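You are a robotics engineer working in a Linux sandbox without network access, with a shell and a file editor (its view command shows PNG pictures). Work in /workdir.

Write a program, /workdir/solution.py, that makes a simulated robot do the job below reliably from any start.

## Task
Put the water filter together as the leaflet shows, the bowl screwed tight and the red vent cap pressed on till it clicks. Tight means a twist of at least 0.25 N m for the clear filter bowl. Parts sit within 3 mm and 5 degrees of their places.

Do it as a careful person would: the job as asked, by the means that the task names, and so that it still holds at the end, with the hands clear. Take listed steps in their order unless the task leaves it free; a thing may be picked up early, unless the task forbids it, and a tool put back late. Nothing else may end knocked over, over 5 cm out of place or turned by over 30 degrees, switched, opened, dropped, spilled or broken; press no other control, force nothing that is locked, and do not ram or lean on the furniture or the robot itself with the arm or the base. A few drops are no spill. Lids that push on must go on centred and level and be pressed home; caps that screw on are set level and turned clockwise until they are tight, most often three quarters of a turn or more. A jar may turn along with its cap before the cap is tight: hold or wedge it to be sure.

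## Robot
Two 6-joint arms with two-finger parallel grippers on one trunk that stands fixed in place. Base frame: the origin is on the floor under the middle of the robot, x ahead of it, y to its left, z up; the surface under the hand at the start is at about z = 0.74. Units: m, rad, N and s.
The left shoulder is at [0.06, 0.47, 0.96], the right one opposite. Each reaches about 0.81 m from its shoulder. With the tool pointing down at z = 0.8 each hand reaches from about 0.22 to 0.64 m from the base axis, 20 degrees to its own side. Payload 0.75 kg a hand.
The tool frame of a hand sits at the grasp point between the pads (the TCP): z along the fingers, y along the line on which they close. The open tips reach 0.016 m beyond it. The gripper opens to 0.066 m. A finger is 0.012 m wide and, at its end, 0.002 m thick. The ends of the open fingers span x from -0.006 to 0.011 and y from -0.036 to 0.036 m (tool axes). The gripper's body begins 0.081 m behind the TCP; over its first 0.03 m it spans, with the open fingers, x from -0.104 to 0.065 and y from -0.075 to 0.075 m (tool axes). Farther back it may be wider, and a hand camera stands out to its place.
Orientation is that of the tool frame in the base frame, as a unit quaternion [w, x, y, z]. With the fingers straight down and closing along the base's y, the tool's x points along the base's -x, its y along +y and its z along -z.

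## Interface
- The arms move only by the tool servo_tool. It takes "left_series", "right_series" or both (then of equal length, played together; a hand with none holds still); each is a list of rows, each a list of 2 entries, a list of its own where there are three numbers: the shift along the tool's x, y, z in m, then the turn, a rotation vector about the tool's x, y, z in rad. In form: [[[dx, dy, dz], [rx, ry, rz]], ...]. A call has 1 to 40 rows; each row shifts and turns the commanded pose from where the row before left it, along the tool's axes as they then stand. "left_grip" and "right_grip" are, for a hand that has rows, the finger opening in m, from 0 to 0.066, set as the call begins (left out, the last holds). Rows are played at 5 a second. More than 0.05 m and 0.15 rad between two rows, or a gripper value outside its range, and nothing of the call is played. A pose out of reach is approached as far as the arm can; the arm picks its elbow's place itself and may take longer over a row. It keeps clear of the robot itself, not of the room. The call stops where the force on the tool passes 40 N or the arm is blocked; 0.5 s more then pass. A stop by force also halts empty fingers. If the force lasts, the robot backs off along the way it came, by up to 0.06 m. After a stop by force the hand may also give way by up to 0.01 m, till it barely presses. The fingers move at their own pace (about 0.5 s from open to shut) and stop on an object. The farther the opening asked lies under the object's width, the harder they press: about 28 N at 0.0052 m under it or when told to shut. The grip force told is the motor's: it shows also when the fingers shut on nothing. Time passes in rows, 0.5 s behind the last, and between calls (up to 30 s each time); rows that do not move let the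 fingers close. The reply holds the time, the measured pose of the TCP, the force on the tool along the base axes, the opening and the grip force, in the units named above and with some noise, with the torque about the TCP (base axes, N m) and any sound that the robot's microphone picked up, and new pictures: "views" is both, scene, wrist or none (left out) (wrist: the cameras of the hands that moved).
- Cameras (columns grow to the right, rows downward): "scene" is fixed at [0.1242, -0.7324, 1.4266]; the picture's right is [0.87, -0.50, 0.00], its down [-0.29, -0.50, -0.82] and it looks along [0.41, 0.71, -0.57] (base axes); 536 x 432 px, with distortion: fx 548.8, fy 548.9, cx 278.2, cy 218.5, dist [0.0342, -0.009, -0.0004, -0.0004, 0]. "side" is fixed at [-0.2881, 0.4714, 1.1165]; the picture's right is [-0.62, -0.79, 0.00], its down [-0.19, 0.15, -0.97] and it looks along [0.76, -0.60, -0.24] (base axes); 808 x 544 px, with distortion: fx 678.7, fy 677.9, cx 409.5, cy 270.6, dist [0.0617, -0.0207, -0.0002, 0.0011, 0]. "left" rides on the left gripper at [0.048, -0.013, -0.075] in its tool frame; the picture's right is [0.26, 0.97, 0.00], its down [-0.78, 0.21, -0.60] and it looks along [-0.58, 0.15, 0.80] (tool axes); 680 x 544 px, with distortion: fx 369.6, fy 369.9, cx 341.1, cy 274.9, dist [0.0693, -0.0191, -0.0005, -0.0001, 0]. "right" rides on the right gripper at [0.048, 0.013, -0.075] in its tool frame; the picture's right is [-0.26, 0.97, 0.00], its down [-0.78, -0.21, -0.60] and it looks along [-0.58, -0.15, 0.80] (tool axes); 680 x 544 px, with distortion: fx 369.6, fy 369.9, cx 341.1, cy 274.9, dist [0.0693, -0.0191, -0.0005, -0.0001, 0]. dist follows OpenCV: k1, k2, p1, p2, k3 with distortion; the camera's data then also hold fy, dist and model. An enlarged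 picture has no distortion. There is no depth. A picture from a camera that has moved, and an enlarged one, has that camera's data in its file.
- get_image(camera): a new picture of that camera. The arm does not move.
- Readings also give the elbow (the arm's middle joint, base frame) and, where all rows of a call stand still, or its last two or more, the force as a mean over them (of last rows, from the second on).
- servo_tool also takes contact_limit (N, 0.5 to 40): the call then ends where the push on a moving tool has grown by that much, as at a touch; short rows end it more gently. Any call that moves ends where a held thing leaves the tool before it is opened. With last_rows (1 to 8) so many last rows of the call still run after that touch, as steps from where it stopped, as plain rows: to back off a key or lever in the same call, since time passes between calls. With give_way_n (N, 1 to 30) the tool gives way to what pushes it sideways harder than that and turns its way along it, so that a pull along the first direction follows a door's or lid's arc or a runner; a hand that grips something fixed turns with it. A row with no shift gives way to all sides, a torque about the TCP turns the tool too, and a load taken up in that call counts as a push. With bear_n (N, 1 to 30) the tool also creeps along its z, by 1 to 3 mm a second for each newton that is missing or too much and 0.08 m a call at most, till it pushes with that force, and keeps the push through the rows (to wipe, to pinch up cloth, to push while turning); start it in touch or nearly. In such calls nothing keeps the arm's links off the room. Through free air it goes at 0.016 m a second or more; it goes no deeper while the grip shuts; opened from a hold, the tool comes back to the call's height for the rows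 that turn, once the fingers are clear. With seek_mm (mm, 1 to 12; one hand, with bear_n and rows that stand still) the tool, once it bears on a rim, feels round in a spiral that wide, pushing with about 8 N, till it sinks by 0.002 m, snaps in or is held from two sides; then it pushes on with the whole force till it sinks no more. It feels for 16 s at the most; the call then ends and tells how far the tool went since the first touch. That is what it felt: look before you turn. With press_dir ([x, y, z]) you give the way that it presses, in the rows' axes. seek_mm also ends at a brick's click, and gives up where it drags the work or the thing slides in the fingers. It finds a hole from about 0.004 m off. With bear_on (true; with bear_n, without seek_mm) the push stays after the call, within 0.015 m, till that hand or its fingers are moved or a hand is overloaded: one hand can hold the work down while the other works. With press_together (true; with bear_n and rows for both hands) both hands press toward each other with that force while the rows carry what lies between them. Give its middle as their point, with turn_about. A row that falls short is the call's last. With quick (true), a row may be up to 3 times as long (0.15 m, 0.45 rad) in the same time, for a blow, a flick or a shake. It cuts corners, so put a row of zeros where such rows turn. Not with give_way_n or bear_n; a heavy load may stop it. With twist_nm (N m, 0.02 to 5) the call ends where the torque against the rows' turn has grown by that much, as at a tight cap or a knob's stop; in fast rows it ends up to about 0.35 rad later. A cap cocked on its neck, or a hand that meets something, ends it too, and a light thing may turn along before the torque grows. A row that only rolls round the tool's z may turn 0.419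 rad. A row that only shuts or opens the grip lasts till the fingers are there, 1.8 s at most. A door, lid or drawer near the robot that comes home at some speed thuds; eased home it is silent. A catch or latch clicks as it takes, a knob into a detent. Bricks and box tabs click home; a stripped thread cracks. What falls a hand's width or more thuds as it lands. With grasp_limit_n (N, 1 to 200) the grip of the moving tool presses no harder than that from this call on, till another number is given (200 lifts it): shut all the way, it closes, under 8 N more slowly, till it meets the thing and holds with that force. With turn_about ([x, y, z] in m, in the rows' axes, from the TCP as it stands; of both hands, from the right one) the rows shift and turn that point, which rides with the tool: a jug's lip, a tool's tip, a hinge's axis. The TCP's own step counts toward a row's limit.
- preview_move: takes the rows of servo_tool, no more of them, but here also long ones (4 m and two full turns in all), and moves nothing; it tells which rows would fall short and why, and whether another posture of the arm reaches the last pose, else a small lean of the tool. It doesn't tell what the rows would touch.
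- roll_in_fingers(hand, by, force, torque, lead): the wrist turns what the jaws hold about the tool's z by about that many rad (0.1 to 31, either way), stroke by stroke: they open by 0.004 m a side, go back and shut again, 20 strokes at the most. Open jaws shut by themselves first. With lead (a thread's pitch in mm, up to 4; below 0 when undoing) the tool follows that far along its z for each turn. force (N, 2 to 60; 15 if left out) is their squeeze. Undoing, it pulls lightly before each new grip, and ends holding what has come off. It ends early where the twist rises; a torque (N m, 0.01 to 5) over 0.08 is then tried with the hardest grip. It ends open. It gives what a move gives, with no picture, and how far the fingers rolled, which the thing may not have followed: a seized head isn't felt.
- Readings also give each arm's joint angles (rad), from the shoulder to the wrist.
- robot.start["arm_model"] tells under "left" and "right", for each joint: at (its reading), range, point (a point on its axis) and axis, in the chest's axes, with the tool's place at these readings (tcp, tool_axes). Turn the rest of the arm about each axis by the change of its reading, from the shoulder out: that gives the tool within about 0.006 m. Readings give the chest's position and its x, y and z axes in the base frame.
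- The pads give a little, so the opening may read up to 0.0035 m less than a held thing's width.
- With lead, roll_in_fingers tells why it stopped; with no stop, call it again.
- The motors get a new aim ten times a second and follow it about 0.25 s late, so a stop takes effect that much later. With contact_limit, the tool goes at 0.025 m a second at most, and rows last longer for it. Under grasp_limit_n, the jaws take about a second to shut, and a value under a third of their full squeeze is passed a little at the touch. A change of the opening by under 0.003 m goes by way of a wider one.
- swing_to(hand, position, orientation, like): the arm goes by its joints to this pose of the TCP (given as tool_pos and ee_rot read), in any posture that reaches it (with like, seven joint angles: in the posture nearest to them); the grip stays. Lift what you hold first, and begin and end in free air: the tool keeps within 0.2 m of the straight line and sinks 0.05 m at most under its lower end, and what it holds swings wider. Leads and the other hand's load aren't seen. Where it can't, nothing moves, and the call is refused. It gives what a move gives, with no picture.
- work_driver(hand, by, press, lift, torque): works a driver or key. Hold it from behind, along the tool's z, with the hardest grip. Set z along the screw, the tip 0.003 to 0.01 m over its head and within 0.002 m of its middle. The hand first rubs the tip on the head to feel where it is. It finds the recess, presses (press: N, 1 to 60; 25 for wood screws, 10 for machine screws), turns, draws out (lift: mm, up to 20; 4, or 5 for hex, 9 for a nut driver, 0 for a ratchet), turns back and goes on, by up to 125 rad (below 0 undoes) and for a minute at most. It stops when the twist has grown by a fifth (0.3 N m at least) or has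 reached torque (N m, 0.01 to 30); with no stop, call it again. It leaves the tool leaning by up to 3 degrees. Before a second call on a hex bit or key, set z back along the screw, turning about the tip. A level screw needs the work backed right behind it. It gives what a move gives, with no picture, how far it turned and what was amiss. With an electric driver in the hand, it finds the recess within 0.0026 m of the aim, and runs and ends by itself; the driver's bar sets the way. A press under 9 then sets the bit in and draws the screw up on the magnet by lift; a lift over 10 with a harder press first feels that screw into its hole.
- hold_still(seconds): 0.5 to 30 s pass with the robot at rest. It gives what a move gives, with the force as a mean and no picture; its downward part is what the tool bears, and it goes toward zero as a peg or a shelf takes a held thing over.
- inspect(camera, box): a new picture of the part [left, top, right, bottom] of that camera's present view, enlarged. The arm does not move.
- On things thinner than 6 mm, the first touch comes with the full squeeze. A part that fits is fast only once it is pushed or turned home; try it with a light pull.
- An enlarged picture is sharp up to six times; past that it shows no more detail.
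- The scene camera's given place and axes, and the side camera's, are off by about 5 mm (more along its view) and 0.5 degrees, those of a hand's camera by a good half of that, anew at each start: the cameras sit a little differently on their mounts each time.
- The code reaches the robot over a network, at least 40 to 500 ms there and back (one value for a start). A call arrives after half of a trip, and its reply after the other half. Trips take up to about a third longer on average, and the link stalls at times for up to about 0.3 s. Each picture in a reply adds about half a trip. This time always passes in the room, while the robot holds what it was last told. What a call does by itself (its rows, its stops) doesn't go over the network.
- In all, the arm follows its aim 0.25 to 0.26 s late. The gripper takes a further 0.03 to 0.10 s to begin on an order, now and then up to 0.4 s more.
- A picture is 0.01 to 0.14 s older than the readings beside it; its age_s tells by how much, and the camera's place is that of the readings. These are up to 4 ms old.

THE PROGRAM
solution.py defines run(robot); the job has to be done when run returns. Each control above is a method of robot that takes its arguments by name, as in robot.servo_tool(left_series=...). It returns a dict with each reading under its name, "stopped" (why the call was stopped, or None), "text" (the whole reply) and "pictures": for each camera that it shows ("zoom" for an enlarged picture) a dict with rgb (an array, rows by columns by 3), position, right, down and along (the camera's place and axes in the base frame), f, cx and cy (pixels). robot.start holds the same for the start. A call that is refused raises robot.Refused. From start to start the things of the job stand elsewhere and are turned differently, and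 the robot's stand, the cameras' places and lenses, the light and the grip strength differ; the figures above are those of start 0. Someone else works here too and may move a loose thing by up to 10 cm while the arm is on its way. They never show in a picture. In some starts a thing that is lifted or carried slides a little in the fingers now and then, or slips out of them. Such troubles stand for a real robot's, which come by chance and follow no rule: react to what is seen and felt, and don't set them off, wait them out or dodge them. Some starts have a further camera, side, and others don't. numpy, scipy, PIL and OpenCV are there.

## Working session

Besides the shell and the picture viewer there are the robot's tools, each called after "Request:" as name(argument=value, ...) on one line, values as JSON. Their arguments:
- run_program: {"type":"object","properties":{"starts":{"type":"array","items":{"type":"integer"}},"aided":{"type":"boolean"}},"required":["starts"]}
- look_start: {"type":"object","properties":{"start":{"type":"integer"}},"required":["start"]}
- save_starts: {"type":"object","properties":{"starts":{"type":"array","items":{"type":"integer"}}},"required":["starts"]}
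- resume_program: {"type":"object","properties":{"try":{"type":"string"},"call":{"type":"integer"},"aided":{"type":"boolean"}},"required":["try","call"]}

Start 0 reads:
clock: 0.0
left_tool_pos: [0.2727, 0.0953, 1.098]
left_ee_rot: [-0.004, 0.002, 1.0, 0.007]
left_force: [0.5, -0.7, -0.4]
left_wrist_torque: [-0.03, 0.02, 0.01]
left_opening: 0.0661
left_grip_force: 0.0
left_joint angles: [1.054, 0.284, 0.0, 1.061, 0.0, 1.812, 1.049]
left_elbow: [0.1297, 0.3471, 1.231]
right_tool_pos: [0.3166, -0.1566, 1.0582]
right_ee_rot: [-0.003, -0.002, 1.0, -0.005]
right_force: [0.3, -0.9, 0.1]
right_wrist_torque: [0.0, 0.02, 0.02]
right_opening: 0.0661
right_grip_force: 0.1
right_joint angles: [0.885, 0.164, 0.0, 1.367, -0.002, 1.623, 0.881]
right_elbow: [0.128, -0.3858, 1.2458]
chest position: [0.0001, 0.0, 0.9599]
chest axes: [[1.0, 0.0, 0.0], [0.0, 1.0, 0.0], [0.0, 0.0, 1.0]]
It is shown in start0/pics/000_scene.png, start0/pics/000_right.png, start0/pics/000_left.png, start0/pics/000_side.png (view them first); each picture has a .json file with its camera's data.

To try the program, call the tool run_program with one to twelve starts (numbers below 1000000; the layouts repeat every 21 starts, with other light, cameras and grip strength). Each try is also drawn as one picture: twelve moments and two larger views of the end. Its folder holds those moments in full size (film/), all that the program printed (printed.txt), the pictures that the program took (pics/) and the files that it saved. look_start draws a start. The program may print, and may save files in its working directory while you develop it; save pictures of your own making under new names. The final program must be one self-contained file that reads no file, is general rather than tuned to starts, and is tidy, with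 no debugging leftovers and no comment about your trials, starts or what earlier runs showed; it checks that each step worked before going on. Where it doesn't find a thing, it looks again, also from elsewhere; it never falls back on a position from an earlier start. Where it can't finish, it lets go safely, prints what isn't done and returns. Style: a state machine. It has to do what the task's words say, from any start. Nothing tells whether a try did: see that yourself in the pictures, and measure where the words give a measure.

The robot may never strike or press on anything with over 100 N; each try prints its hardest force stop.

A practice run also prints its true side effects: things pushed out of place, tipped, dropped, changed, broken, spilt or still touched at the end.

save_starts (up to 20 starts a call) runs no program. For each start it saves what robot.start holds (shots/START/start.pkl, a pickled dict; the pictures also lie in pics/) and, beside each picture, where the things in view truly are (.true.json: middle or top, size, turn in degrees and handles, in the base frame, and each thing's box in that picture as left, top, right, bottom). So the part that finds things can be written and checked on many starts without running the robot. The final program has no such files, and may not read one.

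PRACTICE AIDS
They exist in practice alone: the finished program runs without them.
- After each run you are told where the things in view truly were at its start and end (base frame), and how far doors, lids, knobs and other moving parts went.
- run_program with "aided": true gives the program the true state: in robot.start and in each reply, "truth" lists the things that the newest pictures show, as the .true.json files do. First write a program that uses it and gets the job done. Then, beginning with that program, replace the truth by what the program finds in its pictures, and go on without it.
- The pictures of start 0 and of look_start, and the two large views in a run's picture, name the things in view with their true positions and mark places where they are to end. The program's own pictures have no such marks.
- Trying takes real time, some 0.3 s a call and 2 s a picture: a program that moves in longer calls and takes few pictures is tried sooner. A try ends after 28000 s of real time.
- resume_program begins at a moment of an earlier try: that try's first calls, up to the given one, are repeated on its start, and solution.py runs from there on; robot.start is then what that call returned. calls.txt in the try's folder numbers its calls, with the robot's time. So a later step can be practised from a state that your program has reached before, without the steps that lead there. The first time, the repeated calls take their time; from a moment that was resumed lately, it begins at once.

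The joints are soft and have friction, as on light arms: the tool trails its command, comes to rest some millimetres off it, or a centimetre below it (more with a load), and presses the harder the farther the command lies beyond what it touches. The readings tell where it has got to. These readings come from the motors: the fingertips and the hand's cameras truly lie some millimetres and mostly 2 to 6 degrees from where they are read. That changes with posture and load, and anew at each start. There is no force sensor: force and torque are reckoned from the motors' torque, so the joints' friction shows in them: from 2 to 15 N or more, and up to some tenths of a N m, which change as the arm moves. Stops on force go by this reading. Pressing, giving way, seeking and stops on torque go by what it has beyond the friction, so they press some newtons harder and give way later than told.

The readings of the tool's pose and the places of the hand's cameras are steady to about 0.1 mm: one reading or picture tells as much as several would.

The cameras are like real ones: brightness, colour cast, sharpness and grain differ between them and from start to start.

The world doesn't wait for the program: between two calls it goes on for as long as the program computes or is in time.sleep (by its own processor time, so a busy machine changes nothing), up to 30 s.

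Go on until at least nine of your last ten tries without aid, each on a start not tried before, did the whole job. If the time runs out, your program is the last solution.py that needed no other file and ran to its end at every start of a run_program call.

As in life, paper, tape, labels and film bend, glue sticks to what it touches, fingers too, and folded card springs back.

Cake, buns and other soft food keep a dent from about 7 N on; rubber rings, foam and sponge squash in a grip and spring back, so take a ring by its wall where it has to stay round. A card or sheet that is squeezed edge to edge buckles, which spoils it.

```bash
cd /workdir; ls -laR . | head -50; cat start0/pics/*.json; nproc; free -g; python3 -c "import cv2, scipy, numpy; print(cv2.__version__, scipy.__version__, numpy.__version__)"; pip list 2>/dev/null
```

```text
.:
total 16
drwxr-xr-x  4 agent agent 4096 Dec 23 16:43 .
drwxr-xr-x 22 root  root  4096 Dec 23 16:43 ..
drwxr-xr-x  2 agent agent 4096 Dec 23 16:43 pics
drwxr-xr-x  3 agent agent 4096 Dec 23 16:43 start0

./pics:
total 8
drwxr-xr-x 2 agent agent 4096 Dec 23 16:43 .
drwxr-xr-x 4 agent agent 4096 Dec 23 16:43 ..

./start0:
total 12
drwxr-xr-x 3 agent agent 4096 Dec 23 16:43 .
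drwxr-xr-x 4 agent agent 4096 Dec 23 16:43 ..
drwxr-xr-x 2 agent agent 4096 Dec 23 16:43 pics

./start0/pics:
total 1816
drwxr-xr-x 2 agent agent   4096 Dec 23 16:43 .
drwxr-xr-x 3 agent agent   4096 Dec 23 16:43 ..
-rw-r--r-- 1 agent agent    278 Jan  1  1970 000_left.json
-rw-r--r-- 1 agent agent 519593 Jan  1  1970 000_left.png
-rw-r--r-- 1 agent agent    280 Jan  1  1970 000_right.json
-rw-r--r-- 1 agent agent 494204 Jan  1  1970 000_right.png
-rw-r--r-- 1 agent agent    277 Jan  1  1970 000_scene.json
-rw-r--r-- 1 agent agent 299811 Jan  1  1970 000_scene.png
-rw-r--r-- 1 agent agent    278 Jan  1  1970 000_side.json
-rw-r--r-- 1 agent agent 515575 Jan  1  1970 000_side.png
{"position": [0.2252, 0.0822, 1.1725], "right": [-0.2517, 0.9676, 0.0176], "down": [0.7817, 0.1926, 0.5932], "along": [0.5706, 0.1631, -0.8049], "f": 369.6, "cx": 341.1, "cy": 274.9, "fy": 369.9, "dist": [0.0693, -0.0191, -0.0005, -0.0001, 0], "model": "radial", "age_s": 0.038}{"position": [0.2685, -0.1438, 1.1334], "right": [0.2531, 0.9674, -0.0112], "down": [0.7804, -0.1974, 0.5934], "along": [0.5718, -0.159, -0.8049], "f": 369.6, "cx": 341.1, "cy": 274.9, "fy": 369.9, "dist": [0.0693, -0.0191, -0.0005, -0.0001, 0], "model": "radial", "age_s": 0.015}{"position": [0.1242, -0.7324, 1.4266], "right": [0.8654, -0.5011, 0.0], "down": [-0.2878, -0.497, -0.8186], "along": [0.4102, 0.7085, -0.5743], "f": 548.8, "cx": 278.2, "cy": 218.5, "fy": 548.9, "dist": [0.0342, -0.009, -0.0004, -0.0004, 0], "model": "radial", "age_s": 0.023}{"position": [-0.2881, 0.4714, 1.1165], "right": [-0.6182, -0.786, 0.0], "down": [-0.1853, 0.1457, -0.9718], "along": [0.7638, -0.6008, -0.2357], "f": 678.7, "cx": 409.5, "cy": 270.6, "fy": 677.9, "dist": [0.0617, -0.0207, -0.0002, 0.0011, 0], "model": "radial", "age_s": 0.022}2
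               total        used        free      shared  buff/cache   available
Mem:               3           0           3           0           0           3
Swap:              0           0           0
4.12.0 1.16.1 2.3.5
```

View /workdir/start0/pics/000_scene.png

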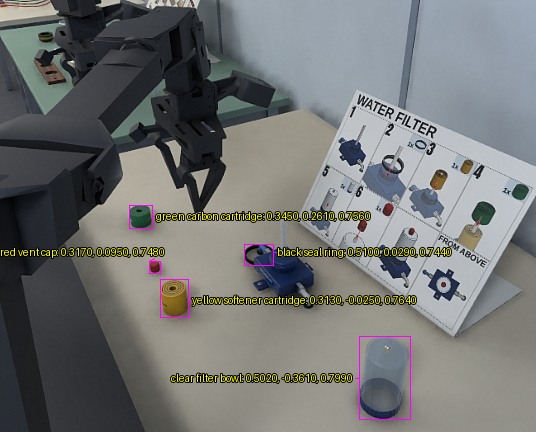

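View /workdir/start0/pics/000_right.png

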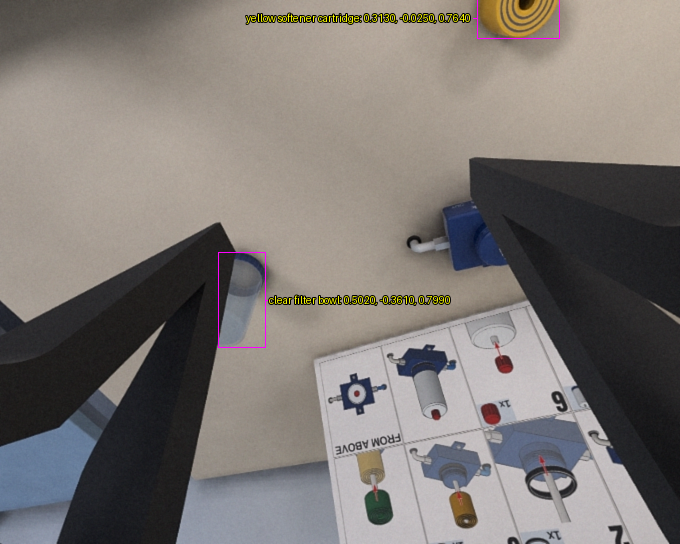

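View /workdir/start0/pics/000_left.png

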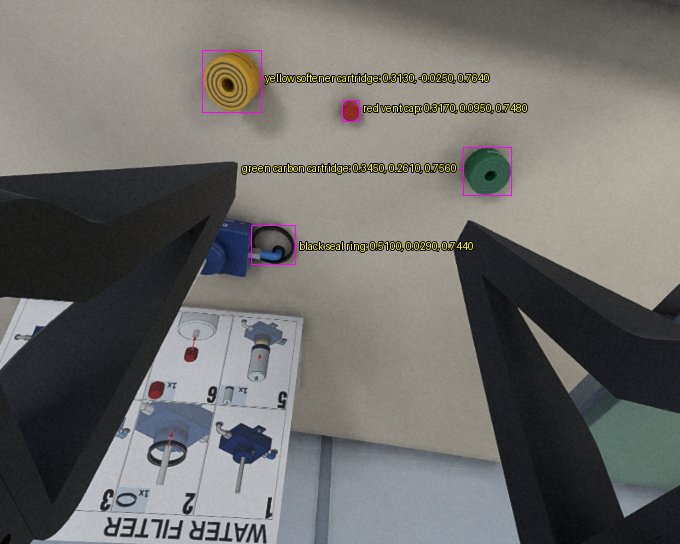

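View /workdir/start0/pics/000_side.png

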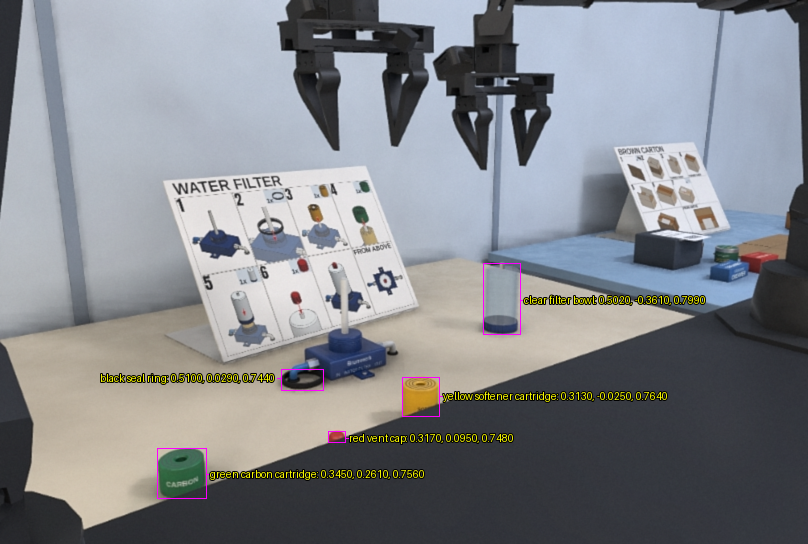

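Request:
save_starts(starts=[0,1,2,3,4,5,6,7,8,9,10,11,12,13,14,15,16,17,18,19])

```text
shots/0: start.pkl, pics/000_scene.true.json, pics/000_right.true.json, pics/000_left.true.json, pics/000_side.true.json
shots/1: start.pkl, pics/000_scene.true.json, pics/000_right.true.json, pics/000_left.true.json, pics/000_side.true.json
shots/2: start.pkl, pics/000_scene.true.json, pics/000_right.true.json, pics/000_left.true.json, pics/000_side.true.json
shots/3: start.pkl, pics/000_scene.true.json, pics/000_right.true.json, pics/000_left.true.json, pics/000_side.true.json
shots/4: start.pkl, pics/000_scene.true.json, pics/000_right.true.json, pics/000_left.true.json, pics/000_side.true.json
shots/5: start.pkl, pics/000_scene.true.json, pics/000_right.true.json, pics/000_left.true.json, pics/000_side.true.json
shots/6: start.pkl, pics/000_scene.true.json, pics/000_right.true.json, pics/000_left.true.json, pics/000_side.true.json
shots/7: start.pkl, pics/000_scene.true.json, pics/000_right.true.json, pics/000_left.true.json, pics/000_side.true.json
shots/8: start.pkl, pics/000_scene.true.json, pics/000_right.true.json, pics/000_left.true.json, pics/000_side.true.json
shots/9: start.pkl, pics/000_scene.true.json, pics/000_right.true.json, pics/000_left.true.json, pics/000_side.true.json
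shots/10: start.pkl, pics/000_scene.true.json, pics/000_right.true.json, pics/000_left.true.json, pics/000_side.true.json
shots/11: start.pkl, pics/000_scene.true.json, pics/000_right.true.json, pics/000_left.true.json, pics/000_side.true.json
shots/12: start.pkl, pics/000_scene.true.json, pics/000_right.true.json, pics/000_left.true.json, pics/000_side.true.json
shots/13: start.pkl, pics/000_scene.true.json, pics/000_right.true.json, pics/000_left.true.json, pics/000_side.true.json
shots/14: start.pkl, pics/000_scene.true.json, pics/000_right.true.json, pics/000_left.true.json, pics/000_side.true.json
shots/15: start.pkl, pics/000_scene.true.json, pics/000_right.true.json, pics/000_left.true.json, pics/000_side.true.json
shots/16: start.pkl, pics/000_scene.true.json, pics/000_right.true.json, pics/000_left.true.json, pics/000_side.true.json
shots/17: start.pkl, pics/000_scene.true.json, pics/000_right.true.json, pics/000_left.true.json, pics/000_side.true.json
shots/18: start.pkl, pics/000_scene.true.json, pics/000_right.true.json, pics/000_left.true.json, pics/000_side.true.json
shots/19: start.pkl, pics/000_scene.true.json, pics/000_right.true.json, pics/000_left.true.json, pics/000_side.true.json
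```

Request:
save_starts(starts=[20,21,22,23,24,25,26,27,28,29,30,31,32,33,34,35,36,37,38,39])

```text
shots/20: start.pkl, pics/000_scene.true.json, pics/000_right.true.json, pics/000_left.true.json, pics/000_side.true.json
shots/21: start.pkl, pics/000_scene.true.json, pics/000_right.true.json, pics/000_left.true.json, pics/000_side.true.json
shots/22: start.pkl, pics/000_scene.true.json, pics/000_right.true.json, pics/000_left.true.json, pics/000_side.true.json
shots/23: start.pkl, pics/000_scene.true.json, pics/000_right.true.json, pics/000_left.true.json, pics/000_side.true.json
shots/24: start.pkl, pics/000_scene.true.json, pics/000_right.true.json, pics/000_left.true.json, pics/000_side.true.json
shots/25: start.pkl, pics/000_scene.true.json, pics/000_right.true.json, pics/000_left.true.json, pics/000_side.true.json
shots/26: start.pkl, pics/000_scene.true.json, pics/000_right.true.json, pics/000_left.true.json, pics/000_side.true.json
shots/27: start.pkl, pics/000_scene.true.json, pics/000_right.true.json, pics/000_left.true.json, pics/000_side.true.json
shots/28: start.pkl, pics/000_scene.true.json, pics/000_right.true.json, pics/000_left.true.json, pics/000_side.true.json
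shots/29: start.pkl, pics/000_scene.true.json, pics/000_right.true.json, pics/000_left.true.json, pics/000_side.true.json
shots/30: start.pkl, pics/000_scene.true.json, pics/000_right.true.json, pics/000_left.true.json, pics/000_side.true.json
shots/31: start.pkl, pics/000_scene.true.json, pics/000_right.true.json, pics/000_left.true.json, pics/000_side.true.json
shots/32: start.pkl, pics/000_scene.true.json, pics/000_right.true.json, pics/000_left.true.json, pics/000_side.true.json
shots/33: start.pkl, pics/000_scene.true.json, pics/000_right.true.json, pics/000_left.true.json, pics/000_side.true.json
shots/34: start.pkl, pics/000_scene.true.json, pics/000_right.true.json, pics/000_left.true.json, pics/000_side.true.json
shots/35: start.pkl, pics/000_scene.true.json, pics/000_right.true.json, pics/000_left.true.json, pics/000_side.true.json
shots/36: start.pkl, pics/000_scene.true.json, pics/000_right.true.json, pics/000_left.true.json, pics/000_side.true.json
shots/37: start.pkl, pics/000_scene.true.json, pics/000_right.true.json, pics/000_left.true.json, pics/000_side.true.json
shots/38: start.pkl, pics/000_scene.true.json, pics/000_right.true.json, pics/000_left.true.json, pics/000_side.true.json
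shots/39: start.pkl, pics/000_scene.true.json, pics/000_right.true.json, pics/000_left.true.json, pics/000_side.true.json
```

```bash
cd /workdir; ls shots/0 shots/0/pics shots/1/pics; cat shots/0/pics/000_scene.true.json; echo; python3 -c "
import pickle
d=pickle.load(open('shots/0/start.pkl','rb'))
for k,v in d.items():
    if k=='pictures':
        for c,p in v.items(): print(c,{a:(b.shape if a=='rgb' else b) for a,b in p.items()})
    else: print(k,':',v)
"
```

```text
shots/0:
pics
start.pkl

shots/0/pics:
000_left.json
000_left.png
000_left.true.json
000_right.json
000_right.png
000_right.true.json
000_scene.json
000_scene.png
000_scene.true.json
000_side.json
000_side.png
000_side.true.json

shots/1/pics:
000_left.json
000_left.png
000_left.true.json
000_right.json
000_right.png
000_right.true.json
000_scene.json
000_scene.png
000_scene.true.json
000_side.json
000_side.png
000_side.true.json
{"time_s": 0.0, "things": [{"name": "black seal ring", "centre": [0.51, 0.029, 0.744], "size": [0.059, 0.059, 0.008], "yaw": -79.0, "tilt": 0, "foot_top_z": [0.74, 0.748], "box": [244, 244, 273, 265]}, {"name": "yellow softener cartridge", "centre": [0.313, -0.025, 0.764], "size": [0.044, 0.044, 0.048], "yaw": 174.0, "tilt": 0, "foot_top_z": [0.74, 0.788], "box": [160, 279, 188, 317]}, {"name": "green carbon cartridge", "centre": [0.345, 0.261, 0.756], "size": [0.044, 0.044, 0.032], "yaw": -19.0, "tilt": 0, "foot_top_z": [0.74, 0.772], "box": [129, 205, 152, 228]}, {"name": "clear filter bowl", "centre": [0.502, -0.361, 0.799], "size": [0.059, 0.059, 0.119], "yaw": -62.0, "tilt": 0, "foot_top_z": [0.74, 0.859], "box": [359, 336, 410, 419]}, {"name": "red vent cap", "centre": [0.317, 0.095, 0.748], "size": [0.018, 0.018, 0.017], "yaw": -83.0, "tilt": 0, "foot_top_z": [0.74, 0.757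], "box": [149, 261, 160, 273]}]}
stopped : None
text : clock: 0.0
left_tool_pos: [0.2727, 0.0953, 1.098]
left_ee_rot: [-0.004, 0.002, 1.0, 0.007]
left_force: [0.5, -0.7, -0.4]
left_wrist_torque: [-0.03, 0.02, 0.01]
left_opening: 0.0661
left_grip_force: 0.0
left_joint angles: [1.054, 0.284, 0.0, 1.061, 0.0, 1.812, 1.049]
left_elbow: [0.1297, 0.3471, 1.231]
right_tool_pos: [0.3166, -0.1566, 1.0582]
right_ee_rot: [-0.003, -0.002, 1.0, -0.005]
right_force: [0.3, -0.9, 0.1]
right_wrist_torque: [0.0, 0.02, 0.02]
right_opening: 0.0661
right_grip_force: 0.1
right_joint angles: [0.885, 0.164, 0.0, 1.367, -0.002, 1.623, 0.881]
right_elbow: [0.128, -0.3858, 1.2458]
chest position: [0.0001, 0.0, 0.9599]
chest axes: [[1.0, 0.0, 0.0], [0.0, 1.0, 0.0], [0.0, 0.0, 1.0]]
clock : 0.0
left_tool_pos : [0.2727, 0.0953, 1.098]
left_ee_rot : [-0.004, 0.002, 1.0, 0.007]
left_force : [0.5, -0.7, -0.4]
left_wrist_torque : [-0.03, 0.02, 0.01]
left_opening : 0.0661
left_grip_force : 0.0
left_joint angles : [1.054, 0.284, 0.0, 1.061, 0.0, 1.812, 1.049]
left_elbow : [0.1297, 0.3471, 1.231]
right_tool_pos : [0.3166, -0.1566, 1.0582]
right_ee_rot : [-0.003, -0.002, 1.0, -0.005]
right_force : [0.3, -0.9, 0.1]
right_wrist_torque : [0.0, 0.02, 0.02]
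right_opening : 0.0661
right_grip_force : 0.1
right_joint angles : [0.885, 0.164, 0.0, 1.367, -0.002, 1.623, 0.881]
right_elbow : [0.128, -0.3858, 1.2458]
chest position : [0.0001, 0.0, 0.9599]
chest axes : [[1.0, 0.0, 0.0], [0.0, 1.0, 0.0], [0.0, 0.0, 1.0]]
scene {'position': array([ 0.1242, -0.7324,  1.4266]), 'right': array([ 0.8654, -0.5011,  0.    ]), 'down': array([-0.2878, -0.497 , -0.8186]), 'along': array([ 0.4102,  0.7085, -0.5743]), 'f': 548.8, 'cx': 278.2, 'cy': 218.5, 'fy': 548.9, 'dist': array([ 0.0342, -0.009 , -0.0004, -0.0004,  0.    ]), 'model': 'radial', 'age_s': 0.023, 'rgb': (432, 536, 3)}
right {'position': array([ 0.2685, -0.1438,  1.1334]), 'right': array([ 0.2531,  0.9674, -0.0112]), 'down': array([ 0.7804, -0.1974,  0.5934]), 'along': array([ 0.5718, -0.159 , -0.8049]), 'f': 369.6, 'cx': 341.1, 'cy': 274.9, 'fy': 369.9, 'dist': array([ 0.0693, -0.0191, -0.0005, -0.0001,  0.    ]), 'model': 'radial', 'age_s': 0.015, 'rgb': (544, 680, 3)}
left {'position': array([0.2252, 0.0822, 1.1725]), 'right': array([-0.2517,  0.9676,  0.0176]), 'down': array([0.7817, 0.1926, 0.5932]), 'along': array([ 0.5706,  0.1631, -0.8049]), 'f': 369.6, 'cx': 341.1, 'cy': 274.9, 'fy': 369.9, 'dist': array([ 0.0693, -0.0191, -0.0005, -0.0001,  0.    ]), 'model': 'radial', 'age_s': 0.038, 'rgb': (544, 680, 3)}
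side {'position': array([-0.2881,  0.4714,  1.1165]), 'right': array([-0.6182, -0.786 ,  0.    ]), 'down': array([-0.1853,  0.1457, -0.9718]), 'along': array([ 0.7638, -0.6008, -0.2357]), 'f': 678.7, 'cx': 409.5, 'cy': 270.6, 'fy': 677.9, 'dist': array([ 0.0617, -0.0207, -0.0002,  0.0011,  0.    ]), 'model': 'radial', 'age_s': 0.022, 'rgb': (544, 808, 3)}
arm_model : {'left': {'at': [1.05366, 0.28536, 0.0, 1.06151, 0.00087, 1.81183, 1.04947], 'range': [[-3.05433, 3.05433], [-1.81514, 1.22173], [0.0, 0.0], [0.03491, 3.10669], [-3.05433, 3.05433], [-1.8326, 2.19911], [-3.05433, 3.05433]], 'point': [[0.06, 0.47, -0.0481], [0.06, 0.47, 0.0], [0.06, 0.47, 0.0], [0.13, 0.3469, 0.2711], [0.2264, 0.1774, 0.3155], [0.2746, 0.0927, 0.3378], [0.2736, 0.0942, 0.233]], 'axis': [[0.0, 0.0, -1.0], [0.8693, 0.4943, 0.0], [0.0, 0.0, 0.0], [0.8693, 0.4943, 0.0], [-0.482, 0.8475, -0.2222], [0.8694, 0.4942, -0.0008], [0.0091, -0.0144, 0.9999]], 'slides': [False, False, False, False, False, False, False], 'tcp': [0.2728, 0.0955, 0.138], 'tool_axes': [[-1.0, 0.0037, 0.0083], [0.0038, 0.9999, 0.0143], [-0.0083, 0.0144, -0.9999]]}, 'right': {'at': [0.88575, 0.16476, 0.0, 1.36624, -0.00122, 1.62368, 0.88139], 'range': [[-3.05433, 3.05433], [-1.81514, 1.22173], [0.0, 0.0], [0.03491, 3.10669], [-3.05433, 3.05433], [-1.8326, 2.19911], [-3.05433, 3.05433]], 'point': [[0.06, -0.47, -0.048], [0.06, -0.47, 0.0], [0.06, -0.47, 0.0], [0.1283, -0.3864, 0.2862], [0.2547, -0.2317, 0.2942], [0.318, -0.1543, 0.2981], [0.3172, -0.1554, 0.1934]], 'axis': [[0.0, 0.0, 1.0], [-0.7744, 0.6327, 0.0], [0.0, 0.0, 0.0], [-0.7744, 0.6327, 0.0], [0.6322, 0.7738, 0.0399], [-0.7744, 0.6328, -0.0013], [-0.0072, -0.0108, -0.9999]], 'slides': [False, False, False, False, False, False, False], 'tcp': [0.3166, -0.1565, 0.0984],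 'tool_axes': [[-1.0, -0.0034, 0.0065], [-0.0035, 0.9999, -0.0108], [-0.0064, -0.0108, -0.9999]]}}
```

```bash
cd /workdir; python3 -c "
import pickle,json,glob
for s in range(40):
    T={}
    for f in glob.glob(f'shots/{s}/pics/*.true.json'):
        for t in json.load(open(f))['things']: T[t['name']]=t
    d=pickle.load(open(f'shots/{s}/start.pkl','rb'))
    print('--',s, list(d['pictures'].keys()), d['left_tool_pos'], d['right_tool_pos'], d['chest position'], d['pictures']['scene']['position'], d['pictures']['scene']['rgb'].shape, d['pictures']['left']['rgb'].shape,d['pictures']['left']['f'])
    if s<22:
      for n,t in sorted(T.items()): print('   ',n,t['centre'],t['size'],t['tilt'],t['foot_top_z'])
"
```

```text
-- 0 ['scene', 'right', 'left', 'side'] [0.2727, 0.0953, 1.098] [0.3166, -0.1566, 1.0582] [0.0001, 0.0, 0.9599] [ 0.1242 -0.7324  1.4266] (432, 536, 3) (544, 680, 3) 369.6
    black seal ring [0.51, 0.029, 0.744] [0.059, 0.059, 0.008] 0 [0.74, 0.748]
    clear filter bowl [0.502, -0.361, 0.799] [0.059, 0.059, 0.119] 0 [0.74, 0.859]
    green carbon cartridge [0.345, 0.261, 0.756] [0.044, 0.044, 0.032] 0 [0.74, 0.772]
    red vent cap [0.317, 0.095, 0.748] [0.018, 0.018, 0.017] 0 [0.74, 0.757]
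    yellow softener cartridge [0.313, -0.025, 0.764] [0.044, 0.044, 0.048] 0 [0.74, 0.788]
-- 1 ['scene', 'right', 'left', 'side'] [0.2702, 0.1036, 1.0808] [0.2717, -0.097, 1.0716] [-0.0001, 0.0003, 0.96] [0.1062 1.0434 1.5271] (432, 536, 3) (544, 680, 3) 369.6
    black seal ring [0.425, -0.067, 0.744] [0.059, 0.059, 0.008] 0 [0.74, 0.748]
    clear filter bowl [0.584, -0.244, 0.799] [0.059, 0.059, 0.119] 0 [0.74, 0.859]
    green carbon cartridge [0.48, 0.314, 0.756] [0.044, 0.044, 0.032] 0 [0.74, 0.772]
    red vent cap [0.516, 0.242, 0.748] [0.018, 0.018, 0.017] 0 [0.74, 0.757]
    yellow softener cartridge [0.362, -0.223, 0.764] [0.044, 0.044, 0.048] 0 [0.74, 0.788]
-- 2 ['scene', 'right', 'left', 'side'] [0.2698, 0.1034, 1.0814] [0.2719, -0.0972, 1.0878] [-0.0001, 0.0, 0.9598] [ 0.2214 -0.5523  1.5545] (432, 536, 3) (544, 680, 3) 369.6
    black seal ring [0.526, 0.053, 0.744] [0.059, 0.059, 0.008] 0 [0.74, 0.748]
    clear filter bowl [0.43, -0.038, 0.799] [0.059, 0.059, 0.119] 0 [0.74, 0.859]
    green carbon cartridge [0.436, 0.084, 0.756] [0.044, 0.044, 0.032] 0 [0.74, 0.772]
    red vent cap [0.375, 0.084, 0.748] [0.018, 0.018, 0.017] 0 [0.74, 0.757]
    yellow softener cartridge [0.463, -0.243, 0.764] [0.044, 0.044, 0.048] 0 [0.74, 0.788]
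-- 3 ['scene', 'right', 'left', 'side'] [0.3393, 0.0962, 1.0297] [0.3218, -0.1449, 1.0541] [0.0001, -0.0, 0.9599] [0.3645 0.6031 1.4606] (432, 536, 3) (544, 680, 3) 369.6
    black seal ring [0.495, -0.262, 0.744] [0.059, 0.059, 0.008] 0 [0.74, 0.748]
    clear filter bowl [0.558, -0.144, 0.799] [0.059, 0.059, 0.119] 0 [0.74, 0.859]
    green carbon cartridge [0.459, 0.038, 0.756] [0.044, 0.044, 0.032] 0 [0.74, 0.772]
    red vent cap [0.565, 0.143, 0.748] [0.018, 0.018, 0.017] 0 [0.74, 0.757]
    yellow softener cartridge [0.342, 0.0, 0.764] [0.044, 0.044, 0.048] 0 [0.74, 0.788]
-- 4 ['scene', 'right', 'left', 'side'] [0.3168, 0.1574, 1.0313] [0.333, -0.1151, 1.0301] [-0.0001, -0.0, 0.9598] [ 0.4057 -0.673   1.4928] (432, 536, 3) (544, 680, 3) 369.6
    black seal ring [0.496, -0.176, 0.744] [0.059, 0.059, 0.008] 0 [0.74, 0.748]
    clear filter bowl [0.48, -0.282, 0.799] [0.059, 0.059, 0.119] 0 [0.74, 0.859]
    green carbon cartridge [0.373, 0.256, 0.756] [0.044, 0.044, 0.032] 0 [0.74, 0.772]
    red vent cap [0.451, 0.329, 0.748] [0.018, 0.018, 0.017] 0 [0.74, 0.757]
    yellow softener cartridge [0.396, 0.061, 0.764] [0.044, 0.044, 0.048] 0 [0.74, 0.788]
-- 5 ['scene', 'right', 'left', 'side'] [0.2641, 0.1178, 1.093] [0.2612, -0.1243, 1.0825] [-0.0001, 0.0, 0.96] [0.2623 0.6235 1.3931] (432, 536, 3) (544, 680, 3) 369.6
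    black seal ring [0.409, 0.059, 0.744] [0.059, 0.059, 0.008] 0 [0.74, 0.748]
    clear filter bowl [0.505, -0.314, 0.799] [0.059, 0.059, 0.119] 0 [0.74, 0.859]
    green carbon cartridge [0.624, 0.151, 0.756] [0.044, 0.044, 0.032] 0 [0.74, 0.772]
    red vent cap [0.464, 0.242, 0.748] [0.018, 0.018, 0.017] 0 [0.74, 0.757]
    yellow softener cartridge [0.425, -0.219, 0.764] [0.044, 0.044, 0.048] 0 [0.74, 0.788]
-- 6 ['scene', 'right', 'left', 'side'] [0.3397, 0.095, 1.0301] [0.2984, -0.1899, 1.1113] [0.0001, -0.0001, 0.9599] [0.3305 0.5668 1.5144] (432, 536, 3) (544, 680, 3) 369.6
    black seal ring [0.471, 0.038, 0.744] [0.059, 0.059, 0.008] 0 [0.74, 0.748]
    clear filter bowl [0.553, -0.32, 0.799] [0.059, 0.059, 0.119] 0 [0.74, 0.859]
    green carbon cartridge [0.61, -0.226, 0.756] [0.044, 0.044, 0.032] 0 [0.74, 0.772]
    red vent cap [0.51, 0.248, 0.748] [0.018, 0.018, 0.017] 0 [0.74, 0.757]
    yellow softener cartridge [0.483, -0.198, 0.764] [0.044, 0.044, 0.048] 0 [0.74, 0.788]
-- 7 ['scene', 'right', 'left', 'side'] [0.2847, 0.2103, 1.1129] [0.271, -0.0991, 1.0721] [-0.0001, 0.0001, 0.9599] [ 0.3247 -0.4746  1.5881] (432, 536, 3) (544, 680, 3) 369.6
    black seal ring [0.45, 0.196, 0.744] [0.059, 0.059, 0.008] 0 [0.74, 0.748]
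    clear filter bowl [0.435, -0.005, 0.799] [0.059, 0.059, 0.119] 0 [0.74, 0.859]
    green carbon cartridge [0.526, 0.313, 0.756] [0.044, 0.044, 0.032] 0 [0.74, 0.772]
    red vent cap [0.487, 0.076, 0.748] [0.018, 0.018, 0.017] 0 [0.74, 0.757]
    yellow softener cartridge [0.365, -0.127, 0.764] [0.044, 0.044, 0.048] 0 [0.74, 0.788]
-- 8 ['scene', 'right', 'left', 'side'] [0.3269, 0.1341, 1.052] [0.3266, -0.1332, 1.0304] [0.0001, -0.0001, 0.96] [0.6487 0.3988 1.6241] (432, 536, 3) (544, 680, 3) 369.6
    black seal ring [0.425, 0.198, 0.744] [0.059, 0.059, 0.008] 0 [0.74, 0.748]
    clear filter bowl [0.341, -0.217, 0.799] [0.059, 0.059, 0.119] 0 [0.74, 0.859]
    green carbon cartridge [0.362, -0.015, 0.756] [0.044, 0.044, 0.032] 0 [0.74, 0.772]
    red vent cap [0.555, 0.153, 0.748] [0.018, 0.018, 0.017] 0 [0.74, 0.757]
    yellow softener cartridge [0.447, -0.06, 0.764] [0.044, 0.044, 0.048] 0 [0.74, 0.788]
-- 9 ['scene', 'right', 'left', 'side'] [0.365, 0.2026, 1.0307] [0.2821, -0.0588, 1.0556] [-0.0, -0.0001, 0.96] [ 0.3263 -0.5186  1.5073] (432, 536, 3) (544, 680, 3) 369.6
    black seal ring [0.466, 0.27, 0.744] [0.059, 0.059, 0.008] 0 [0.74, 0.748]
    clear filter bowl [0.557, -0.158, 0.799] [0.059, 0.059, 0.119] 0 [0.74, 0.859]
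    green carbon cartridge [0.489, 0.137, 0.756] [0.044, 0.044, 0.032] 0 [0.74, 0.772]
    red vent cap [0.639, 0.316, 0.748] [0.018, 0.018, 0.017] 0 [0.74, 0.757]
    yellow softener cartridge [0.463, -0.109, 0.764] [0.044, 0.044, 0.048] 0 [0.74, 0.788]
-- 10 ['scene', 'right', 'left', 'side'] [0.3048, 0.1783, 1.0651] [0.2847, -0.0479, 1.0761] [-0.0001, 0.0, 0.9601] [ 0.33   -0.6273  1.447 ] (432, 536, 3) (544, 680, 3) 369.6
    black seal ring [0.593, -0.135, 0.744] [0.059, 0.059, 0.008] 0 [0.74, 0.748]
    clear filter bowl [0.449, 0.039, 0.799] [0.059, 0.059, 0.119] 0 [0.74, 0.859]
    green carbon cartridge [0.421, 0.171, 0.756] [0.044, 0.044, 0.032] 0 [0.74, 0.772]
    red vent cap [0.485, 0.162, 0.748] [0.018, 0.018, 0.017] 0 [0.74, 0.757]
    yellow softener cartridge [0.553, 0.186, 0.764] [0.044, 0.044, 0.048] 0 [0.74, 0.788]
-- 11 ['scene', 'right', 'left', 'side'] [0.3456, 0.2347, 1.0556] [0.3407, -0.0889, 1.0301] [0.0001, -0.0, 0.9601] [0.8245 0.3586 1.5347] (432, 536, 3) (544, 680, 3) 369.6
    black seal ring [0.432, 0.184, 0.744] [0.059, 0.059, 0.008] 0 [0.74, 0.748]
    clear filter bowl [0.377, -0.019, 0.799] [0.059, 0.059, 0.119] 0 [0.74, 0.859]
    green carbon cartridge [0.467, -0.082, 0.756] [0.044, 0.044, 0.032] 0 [0.74, 0.772]
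    leaflet [0.686, -0.049, 0.873] [0.42, 0.193, 0.265] 0 [0.74, 1.005]
    red vent cap [0.523, 0.257, 0.748] [0.018, 0.018, 0.017] 0 [0.74, 0.757]
    yellow softener cartridge [0.324, -0.122, 0.764] [0.044, 0.044, 0.048] 0 [0.74, 0.788]
-- 12 ['scene', 'right', 'left', 'side'] [0.2687, 0.1074, 1.0766] [0.3186, -0.1511, 1.0312] [-0.0002, -0.0001, 0.9601] [0.2307 0.5518 1.5629] (432, 536, 3) (544, 680, 3) 369.6
    black seal ring [0.33, 0.097, 0.744] [0.059, 0.059, 0.008] 0 [0.74, 0.748]
    clear filter bowl [0.517, -0.172, 0.799] [0.059, 0.059, 0.119] 0 [0.74, 0.859]
    green carbon cartridge [0.582, 0.198, 0.756] [0.044, 0.044, 0.032] 0 [0.74, 0.772]
    red vent cap [0.418, -0.014, 0.748] [0.018, 0.018, 0.017] 0 [0.74, 0.757]
    yellow softener cartridge [0.38, -0.209, 0.764] [0.044, 0.044, 0.048] 0 [0.74, 0.788]
-- 13 ['scene', 'right', 'left', 'side'] [0.3604, 0.3108, 1.068] [0.3494, -0.046, 1.03] [-0.0001, -0.0, 0.9601] [ 0.2216 -0.5159  1.4791] (432, 536, 3) (544, 680, 3) 369.6
    black seal ring [0.422, 0.238, 0.744] [0.059, 0.059, 0.008] 0 [0.74, 0.748]
    clear filter bowl [0.583, -0.17, 0.799] [0.059, 0.059, 0.119] 0 [0.74, 0.859]
    green carbon cartridge [0.55, 0.324, 0.756] [0.044, 0.044, 0.032] 0 [0.74, 0.772]
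    red vent cap [0.614, 0.096, 0.748] [0.018, 0.018, 0.017] 0 [0.74, 0.757]
    yellow softener cartridge [0.451, 0.022, 0.764] [0.044, 0.044, 0.048] 0 [0.74, 0.788]
-- 14 ['scene', 'right', 'left', 'side'] [0.3211, 0.1475, 1.0313] [0.266, -0.1126, 1.0859] [-0.0001, 0.0002, 0.96] [0.6654 0.8323 1.7604] (432, 536, 3) (544, 680, 3) 369.6
    black seal ring [0.358, -0.038, 0.744] [0.059, 0.059, 0.008] 0 [0.74, 0.748]
    clear filter bowl [0.402, -0.265, 0.799] [0.059, 0.059, 0.119] 0 [0.74, 0.859]
    green carbon cartridge [0.681, 0.184, 0.756] [0.044, 0.044, 0.032] 0 [0.74, 0.772]
    red vent cap [0.47, 0.287, 0.748] [0.018, 0.018, 0.017] 0 [0.74, 0.757]
    yellow softener cartridge [0.469, 0.088, 0.764] [0.044, 0.044, 0.048] 0 [0.74, 0.788]
-- 15 ['scene', 'right', 'left', 'side'] [0.3399, 0.0945, 1.03] [0.314, -0.162, 1.0954] [0.0001, -0.0001, 0.9603] [ 0.1215 -0.9386  1.6481] (432, 536, 3) (544, 680, 3) 369.6
    black seal ring [0.573, -0.16, 0.744] [0.059, 0.059, 0.008] 0 [0.74, 0.748]
    clear filter bowl [0.472, -0.191, 0.799] [0.059, 0.059, 0.119] 0 [0.74, 0.859]
    green carbon cartridge [0.441, 0.009, 0.756] [0.044, 0.044, 0.032] 0 [0.74, 0.772]
    red vent cap [0.493, 0.228, 0.748] [0.018, 0.018, 0.017] 0 [0.74, 0.757]
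    yellow softener cartridge [0.409, -0.289, 0.764] [0.044, 0.044, 0.048] 0 [0.74, 0.788]
-- 16 ['scene', 'right', 'left', 'side'] [0.3443, 0.2365, 1.0532] [0.3463, -0.0695, 1.0303] [-0.0001, -0.0001, 0.9598] [0.4123 0.7421 1.4831] (432, 536, 3) (544, 680, 3) 369.6
    black seal ring [0.461, 0.327, 0.744] [0.059, 0.059, 0.008] 0 [0.74, 0.748]
    clear filter bowl [0.432, 0.074, 0.799] [0.059, 0.059, 0.119] 0 [0.74, 0.859]
    green carbon cartridge [0.468, 0.158, 0.756] [0.044, 0.044, 0.032] 0 [0.74, 0.772]
    red vent cap [0.496, 0.227, 0.748] [0.018, 0.018, 0.017] 0 [0.74, 0.757]
    yellow softener cartridge [0.427, -0.107, 0.764] [0.044, 0.044, 0.048] 0 [0.74, 0.788]
-- 17 ['scene', 'right', 'left', 'side'] [0.3421, 0.0836, 1.0298] [0.3698, -0.1932, 1.0306] [0.0001, -0.0001, 0.9601] [0.1881 0.8387 1.767 ] (432, 536, 3) (544, 680, 3) 369.6
    black seal ring [0.488, -0.241, 0.744] [0.059, 0.059, 0.008] 0 [0.74, 0.748]
    clear filter bowl [0.592, -0.366, 0.799] [0.059, 0.059, 0.119] 0 [0.74, 0.859]
    green carbon cartridge [0.535, 0.265, 0.756] [0.044, 0.044, 0.032] 0 [0.74, 0.772]
    leaflet [0.734, -0.066, 0.873] [0.42, 0.193, 0.265] 0 [0.74, 1.005]
    red vent cap [0.476, 0.079, 0.748] [0.018, 0.018, 0.017] 0 [0.74, 0.757]
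    yellow softener cartridge [0.488, -0.122, 0.764] [0.044, 0.044, 0.048] 0 [0.74, 0.788]
-- 18 ['scene', 'right', 'left', 'side'] [0.3953, 0.4707, 1.0354] [0.2787, -0.3585, 1.135] [-0.0001, 0.0002, 0.96] [-0.2777 -0.1506  1.6012] (432, 536, 3) (544, 680, 3) 369.6
    black seal ring [0.41, 0.043, 0.744] [0.059, 0.059, 0.008] 0 [0.74, 0.748]
    clear filter bowl [0.393, -0.371, 0.799] [0.059, 0.059, 0.119] 0 [0.74, 0.859]
    green carbon cartridge [0.514, -0.129, 0.756] [0.044, 0.044, 0.032] 0 [0.74, 0.772]
    red vent cap [0.481, -0.33, 0.748] [0.018, 0.018, 0.017] 0 [0.74, 0.757]
    yellow softener cartridge [0.323, -0.183, 0.764] [0.044, 0.044, 0.048] 0 [0.74, 0.788]
-- 19 ['scene', 'right', 'left', 'side'] [0.3279, 0.1307, 1.0308] [0.2681, -0.1074, 1.0616] [-0.0, -0.0, 0.9601] [0.3255 0.7523 1.4256] (432, 536, 3) (544, 680, 3) 369.6
    black seal ring [0.313, 0.008, 0.744] [0.059, 0.059, 0.008] 0 [0.74, 0.748]
    clear filter bowl [0.518, -0.168, 0.799] [0.059, 0.059, 0.119] 0 [0.74, 0.859]
    green carbon cartridge [0.596, 0.152, 0.756] [0.044, 0.044, 0.032] 0 [0.74, 0.772]
    red vent cap [0.618, 0.291, 0.748] [0.018, 0.018, 0.017] 0 [0.74, 0.757]
    yellow softener cartridge [0.355, -0.157, 0.764] [0.044, 0.044, 0.048] 0 [0.74, 0.788]
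-- 20 ['scene', 'right', 'left', 'side'] [0.3419, 0.2397, 1.0318] [0.2849, -0.0446, 1.0636] [-0.0, -0.0001, 0.96] [0.0173 0.4206 1.6402] (432, 536, 3) (544, 680, 3) 369.6
    black seal ring [0.364, 0.28, 0.744] [0.059, 0.059, 0.008] 0 [0.74, 0.748]
    clear filter bowl [0.318, -0.17, 0.799] [0.059, 0.059, 0.119] 0 [0.74, 0.859]
    green carbon cartridge [0.351, 0.114, 0.756] [0.044, 0.044, 0.032] 0 [0.74, 0.772]
    leaflet [0.687, 0.138, 0.873] [0.42, 0.193, 0.265] 0 [0.74, 1.005]
    red vent cap [0.545, 0.287, 0.748] [0.018, 0.018, 0.017] 0 [0.74, 0.757]
    yellow softener cartridge [0.51, -0.134, 0.764] [0.044, 0.044, 0.048] 0 [0.74, 0.788]
-- 21 ['scene', 'right', 'left', 'side'] [0.274, 0.0917, 1.0622] [0.3243, -0.1397, 1.0605] [-0.0, -0.0001, 0.9599] [0.1249 0.5141 1.552 ] (432, 536, 3) (544, 680, 3) 369.6
    black seal ring [0.51, 0.029, 0.744] [0.059, 0.059, 0.008] 0 [0.74, 0.748]
    clear filter bowl [0.502, -0.361, 0.799] [0.059, 0.059, 0.119] 0 [0.74, 0.859]
    green carbon cartridge [0.345, 0.261, 0.756] [0.044, 0.044, 0.032] 0 [0.74, 0.772]
    red vent cap [0.317, 0.095, 0.748] [0.018, 0.018, 0.017] 0 [0.74, 0.757]
    yellow softener cartridge [0.313, -0.025, 0.764] [0.044, 0.044, 0.048] 0 [0.74, 0.788]
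-- 22 ['scene', 'right', 'left', 'side'] [0.3316, 0.1207, 1.0298] [0.2743, -0.0895, 1.0605] [0.0, 0.0001, 0.9599] [0.1668 0.6857 1.4442] (432, 536, 3) (544, 680, 3) 369.6
-- 23 ['scene', 'right', 'left', 'side'] [0.3189, 0.1522, 1.063] [0.3238, -0.1397, 1.0558] [-0.0001, -0.0001, 0.96] [ 0.2816 -0.6465  1.4773] (432, 536, 3) (544, 680, 3) 369.6
-- 24 ['scene', 'right', 'left', 'side'] [0.3249, 0.1383, 1.0304] [0.2988, -0.1893, 1.1064] [0.0001, -0.0, 0.9598] [0.2454 0.891  1.6438] (432, 536, 3) (544, 680, 3) 369.6
-- 25 ['scene', 'right', 'left', 'side'] [0.3068, 0.1758, 1.0946] [0.3237, -0.1401, 1.0305] [0.0, 0.0, 0.9599] [ 0.3211 -0.4892  1.654 ] (432, 536, 3) (544, 680, 3) 369.6
-- 26 ['scene', 'right', 'left', 'side'] [0.264, 0.1171, 1.09] [0.3149, -0.1605, 1.0975] [0.0002, -0.0001, 0.9601] [0.1834 0.5537 1.4574] (432, 536, 3) (544, 680, 3) 369.6
-- 27 ['scene', 'right', 'left', 'side'] [0.2775, 0.0806, 1.0674] [0.338, -0.2455, 1.0523] [0.0, -0.0, 0.9601] [0.4163 0.6795 1.3792] (432, 536, 3) (544, 680, 3) 369.6
-- 28 ['scene', 'right', 'left', 'side'] [0.3079, 0.1742, 1.0929] [0.3438, -0.0778, 1.0303] [0.0, -0.0001, 0.96] [ 0.2566 -0.6495  1.3553] (432, 536, 3) (544, 680, 3) 369.6
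-- 29 ['scene', 'right', 'left', 'side'] [0.319, 0.1519, 1.0308] [0.3358, -0.1076, 1.0303] [-0.0, -0.0001, 0.96] [0.3712 0.5547 1.5582] (432, 536, 3) (544, 680, 3) 369.6
-- 30 ['scene', 'right', 'left', 'side'] [0.3025, 0.1834, 1.1189] [0.3422, -0.0832, 1.0302] [0.0001, -0.0001, 0.9598] [0.0278 0.9561 1.5705] (432, 536, 3) (544, 680, 3) 369.6
-- 31 ['scene', 'right', 'left', 'side'] [0.3048, 0.1783, 1.0622] [0.3471, -0.0625, 1.0299] [0.0, -0.0, 0.9599] [0.2355 0.5487 1.5505] (432, 536, 3) (544, 680, 3) 369.6
-- 32 ['scene', 'right', 'left', 'side'] [0.3198, 0.15, 1.031] [0.3269, -0.1316, 1.0311] [-0.0001, -0.0, 0.9601] [-0.0621  0.9761  1.5293] (432, 536, 3) (544, 680, 3) 369.6
-- 33 ['scene', 'right', 'left', 'side'] [0.3204, 0.1494, 1.054] [0.3152, -0.1585, 1.0765] [-0.0, 0.0, 0.9603] [0.6035 0.4729 1.6113] (432, 536, 3) (544, 680, 3) 369.6
-- 34 ['scene', 'right', 'left', 'side'] [0.2913, 0.201, 1.1038] [0.3462, -0.0671, 1.0302] [0.0, -0.0, 0.96] [0.3121 0.6349 1.5305] (432, 536, 3) (544, 680, 3) 369.6
-- 35 ['scene', 'right', 'left', 'side'] [0.3994, 0.2533, 1.0316] [0.3207, -0.1471, 1.0314] [-0.0, 0.0, 0.9598] [ 0.2778 -0.6808  1.431 ] (432, 536, 3) (544, 680, 3) 369.6
-- 36 ['scene', 'right', 'left', 'side'] [0.2851, 0.0433, 1.0573] [0.3662, -0.2001, 1.0316] [-0.0001, 0.0, 0.9602] [ 0.3256 -0.677   1.4667] (432, 536, 3) (544, 680, 3) 369.6
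-- 37 ['scene', 'right', 'left', 'side'] [0.3428, 0.2389, 1.0659] [0.3506, -0.0428, 1.0299] [0.0, -0.0001, 0.96] [0.4047 0.7822 1.4318] (432, 536, 3) (544, 680, 3) 369.6
-- 38 ['scene', 'right', 'left', 'side'] [0.3361, 0.1055, 1.0302] [0.3117, -0.1667, 1.0827] [0.0, 0.0002, 0.9601] [0.2139 0.6792 1.3901] (432, 536, 3) (544, 680, 3) 369.6
-- 39 ['scene', 'right', 'left', 'side'] [0.3962, 0.4707, 1.0964] [0.3337, -0.3783, 1.1023] [-0.0, -0.0001, 0.9601] [-0.1783 -0.1555  1.6926] (432, 536, 3) (544, 680, 3) 369.6
```

```bash
cd /workdir; mkdir -p tmp; cat > mont.py <<'E'
import pickle,sys,cv2,numpy as np
def mont(ims,cols,w=None):
    h=max(i.shape[0] for i in ims); W=max(i.shape[1] for i in ims)
    rows=(len(ims)+cols-1)//cols
    M=np.zeros((rows*h,cols*W,3),np.uint8)
    for k,i in enumerate(ims): M[k//cols*h:k//cols*h+i.shape[0],k%cols*W:k%cols*W+i.shape[1]]=i
    return M
if __name__=='__main__':
  for cam in ['scene']:
    for g in range(2):
        ims=[]
        for s in range(g*12,g*12+12):
            d=pickle.load(open(f'shots/{s}/start.pkl','rb'))
            im=d['pictures'][cam]['rgb'][:,:,::-1].copy()
            cv2.putText(im,str(s),(5,25),0,1,(0,255,255),2)
            ims.append(im)
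        cv2.imwrite(f'tmp/m_{cam}{g}.png',mont(ims,4))
E
python3 mont.py
```

```text
(no output)
```

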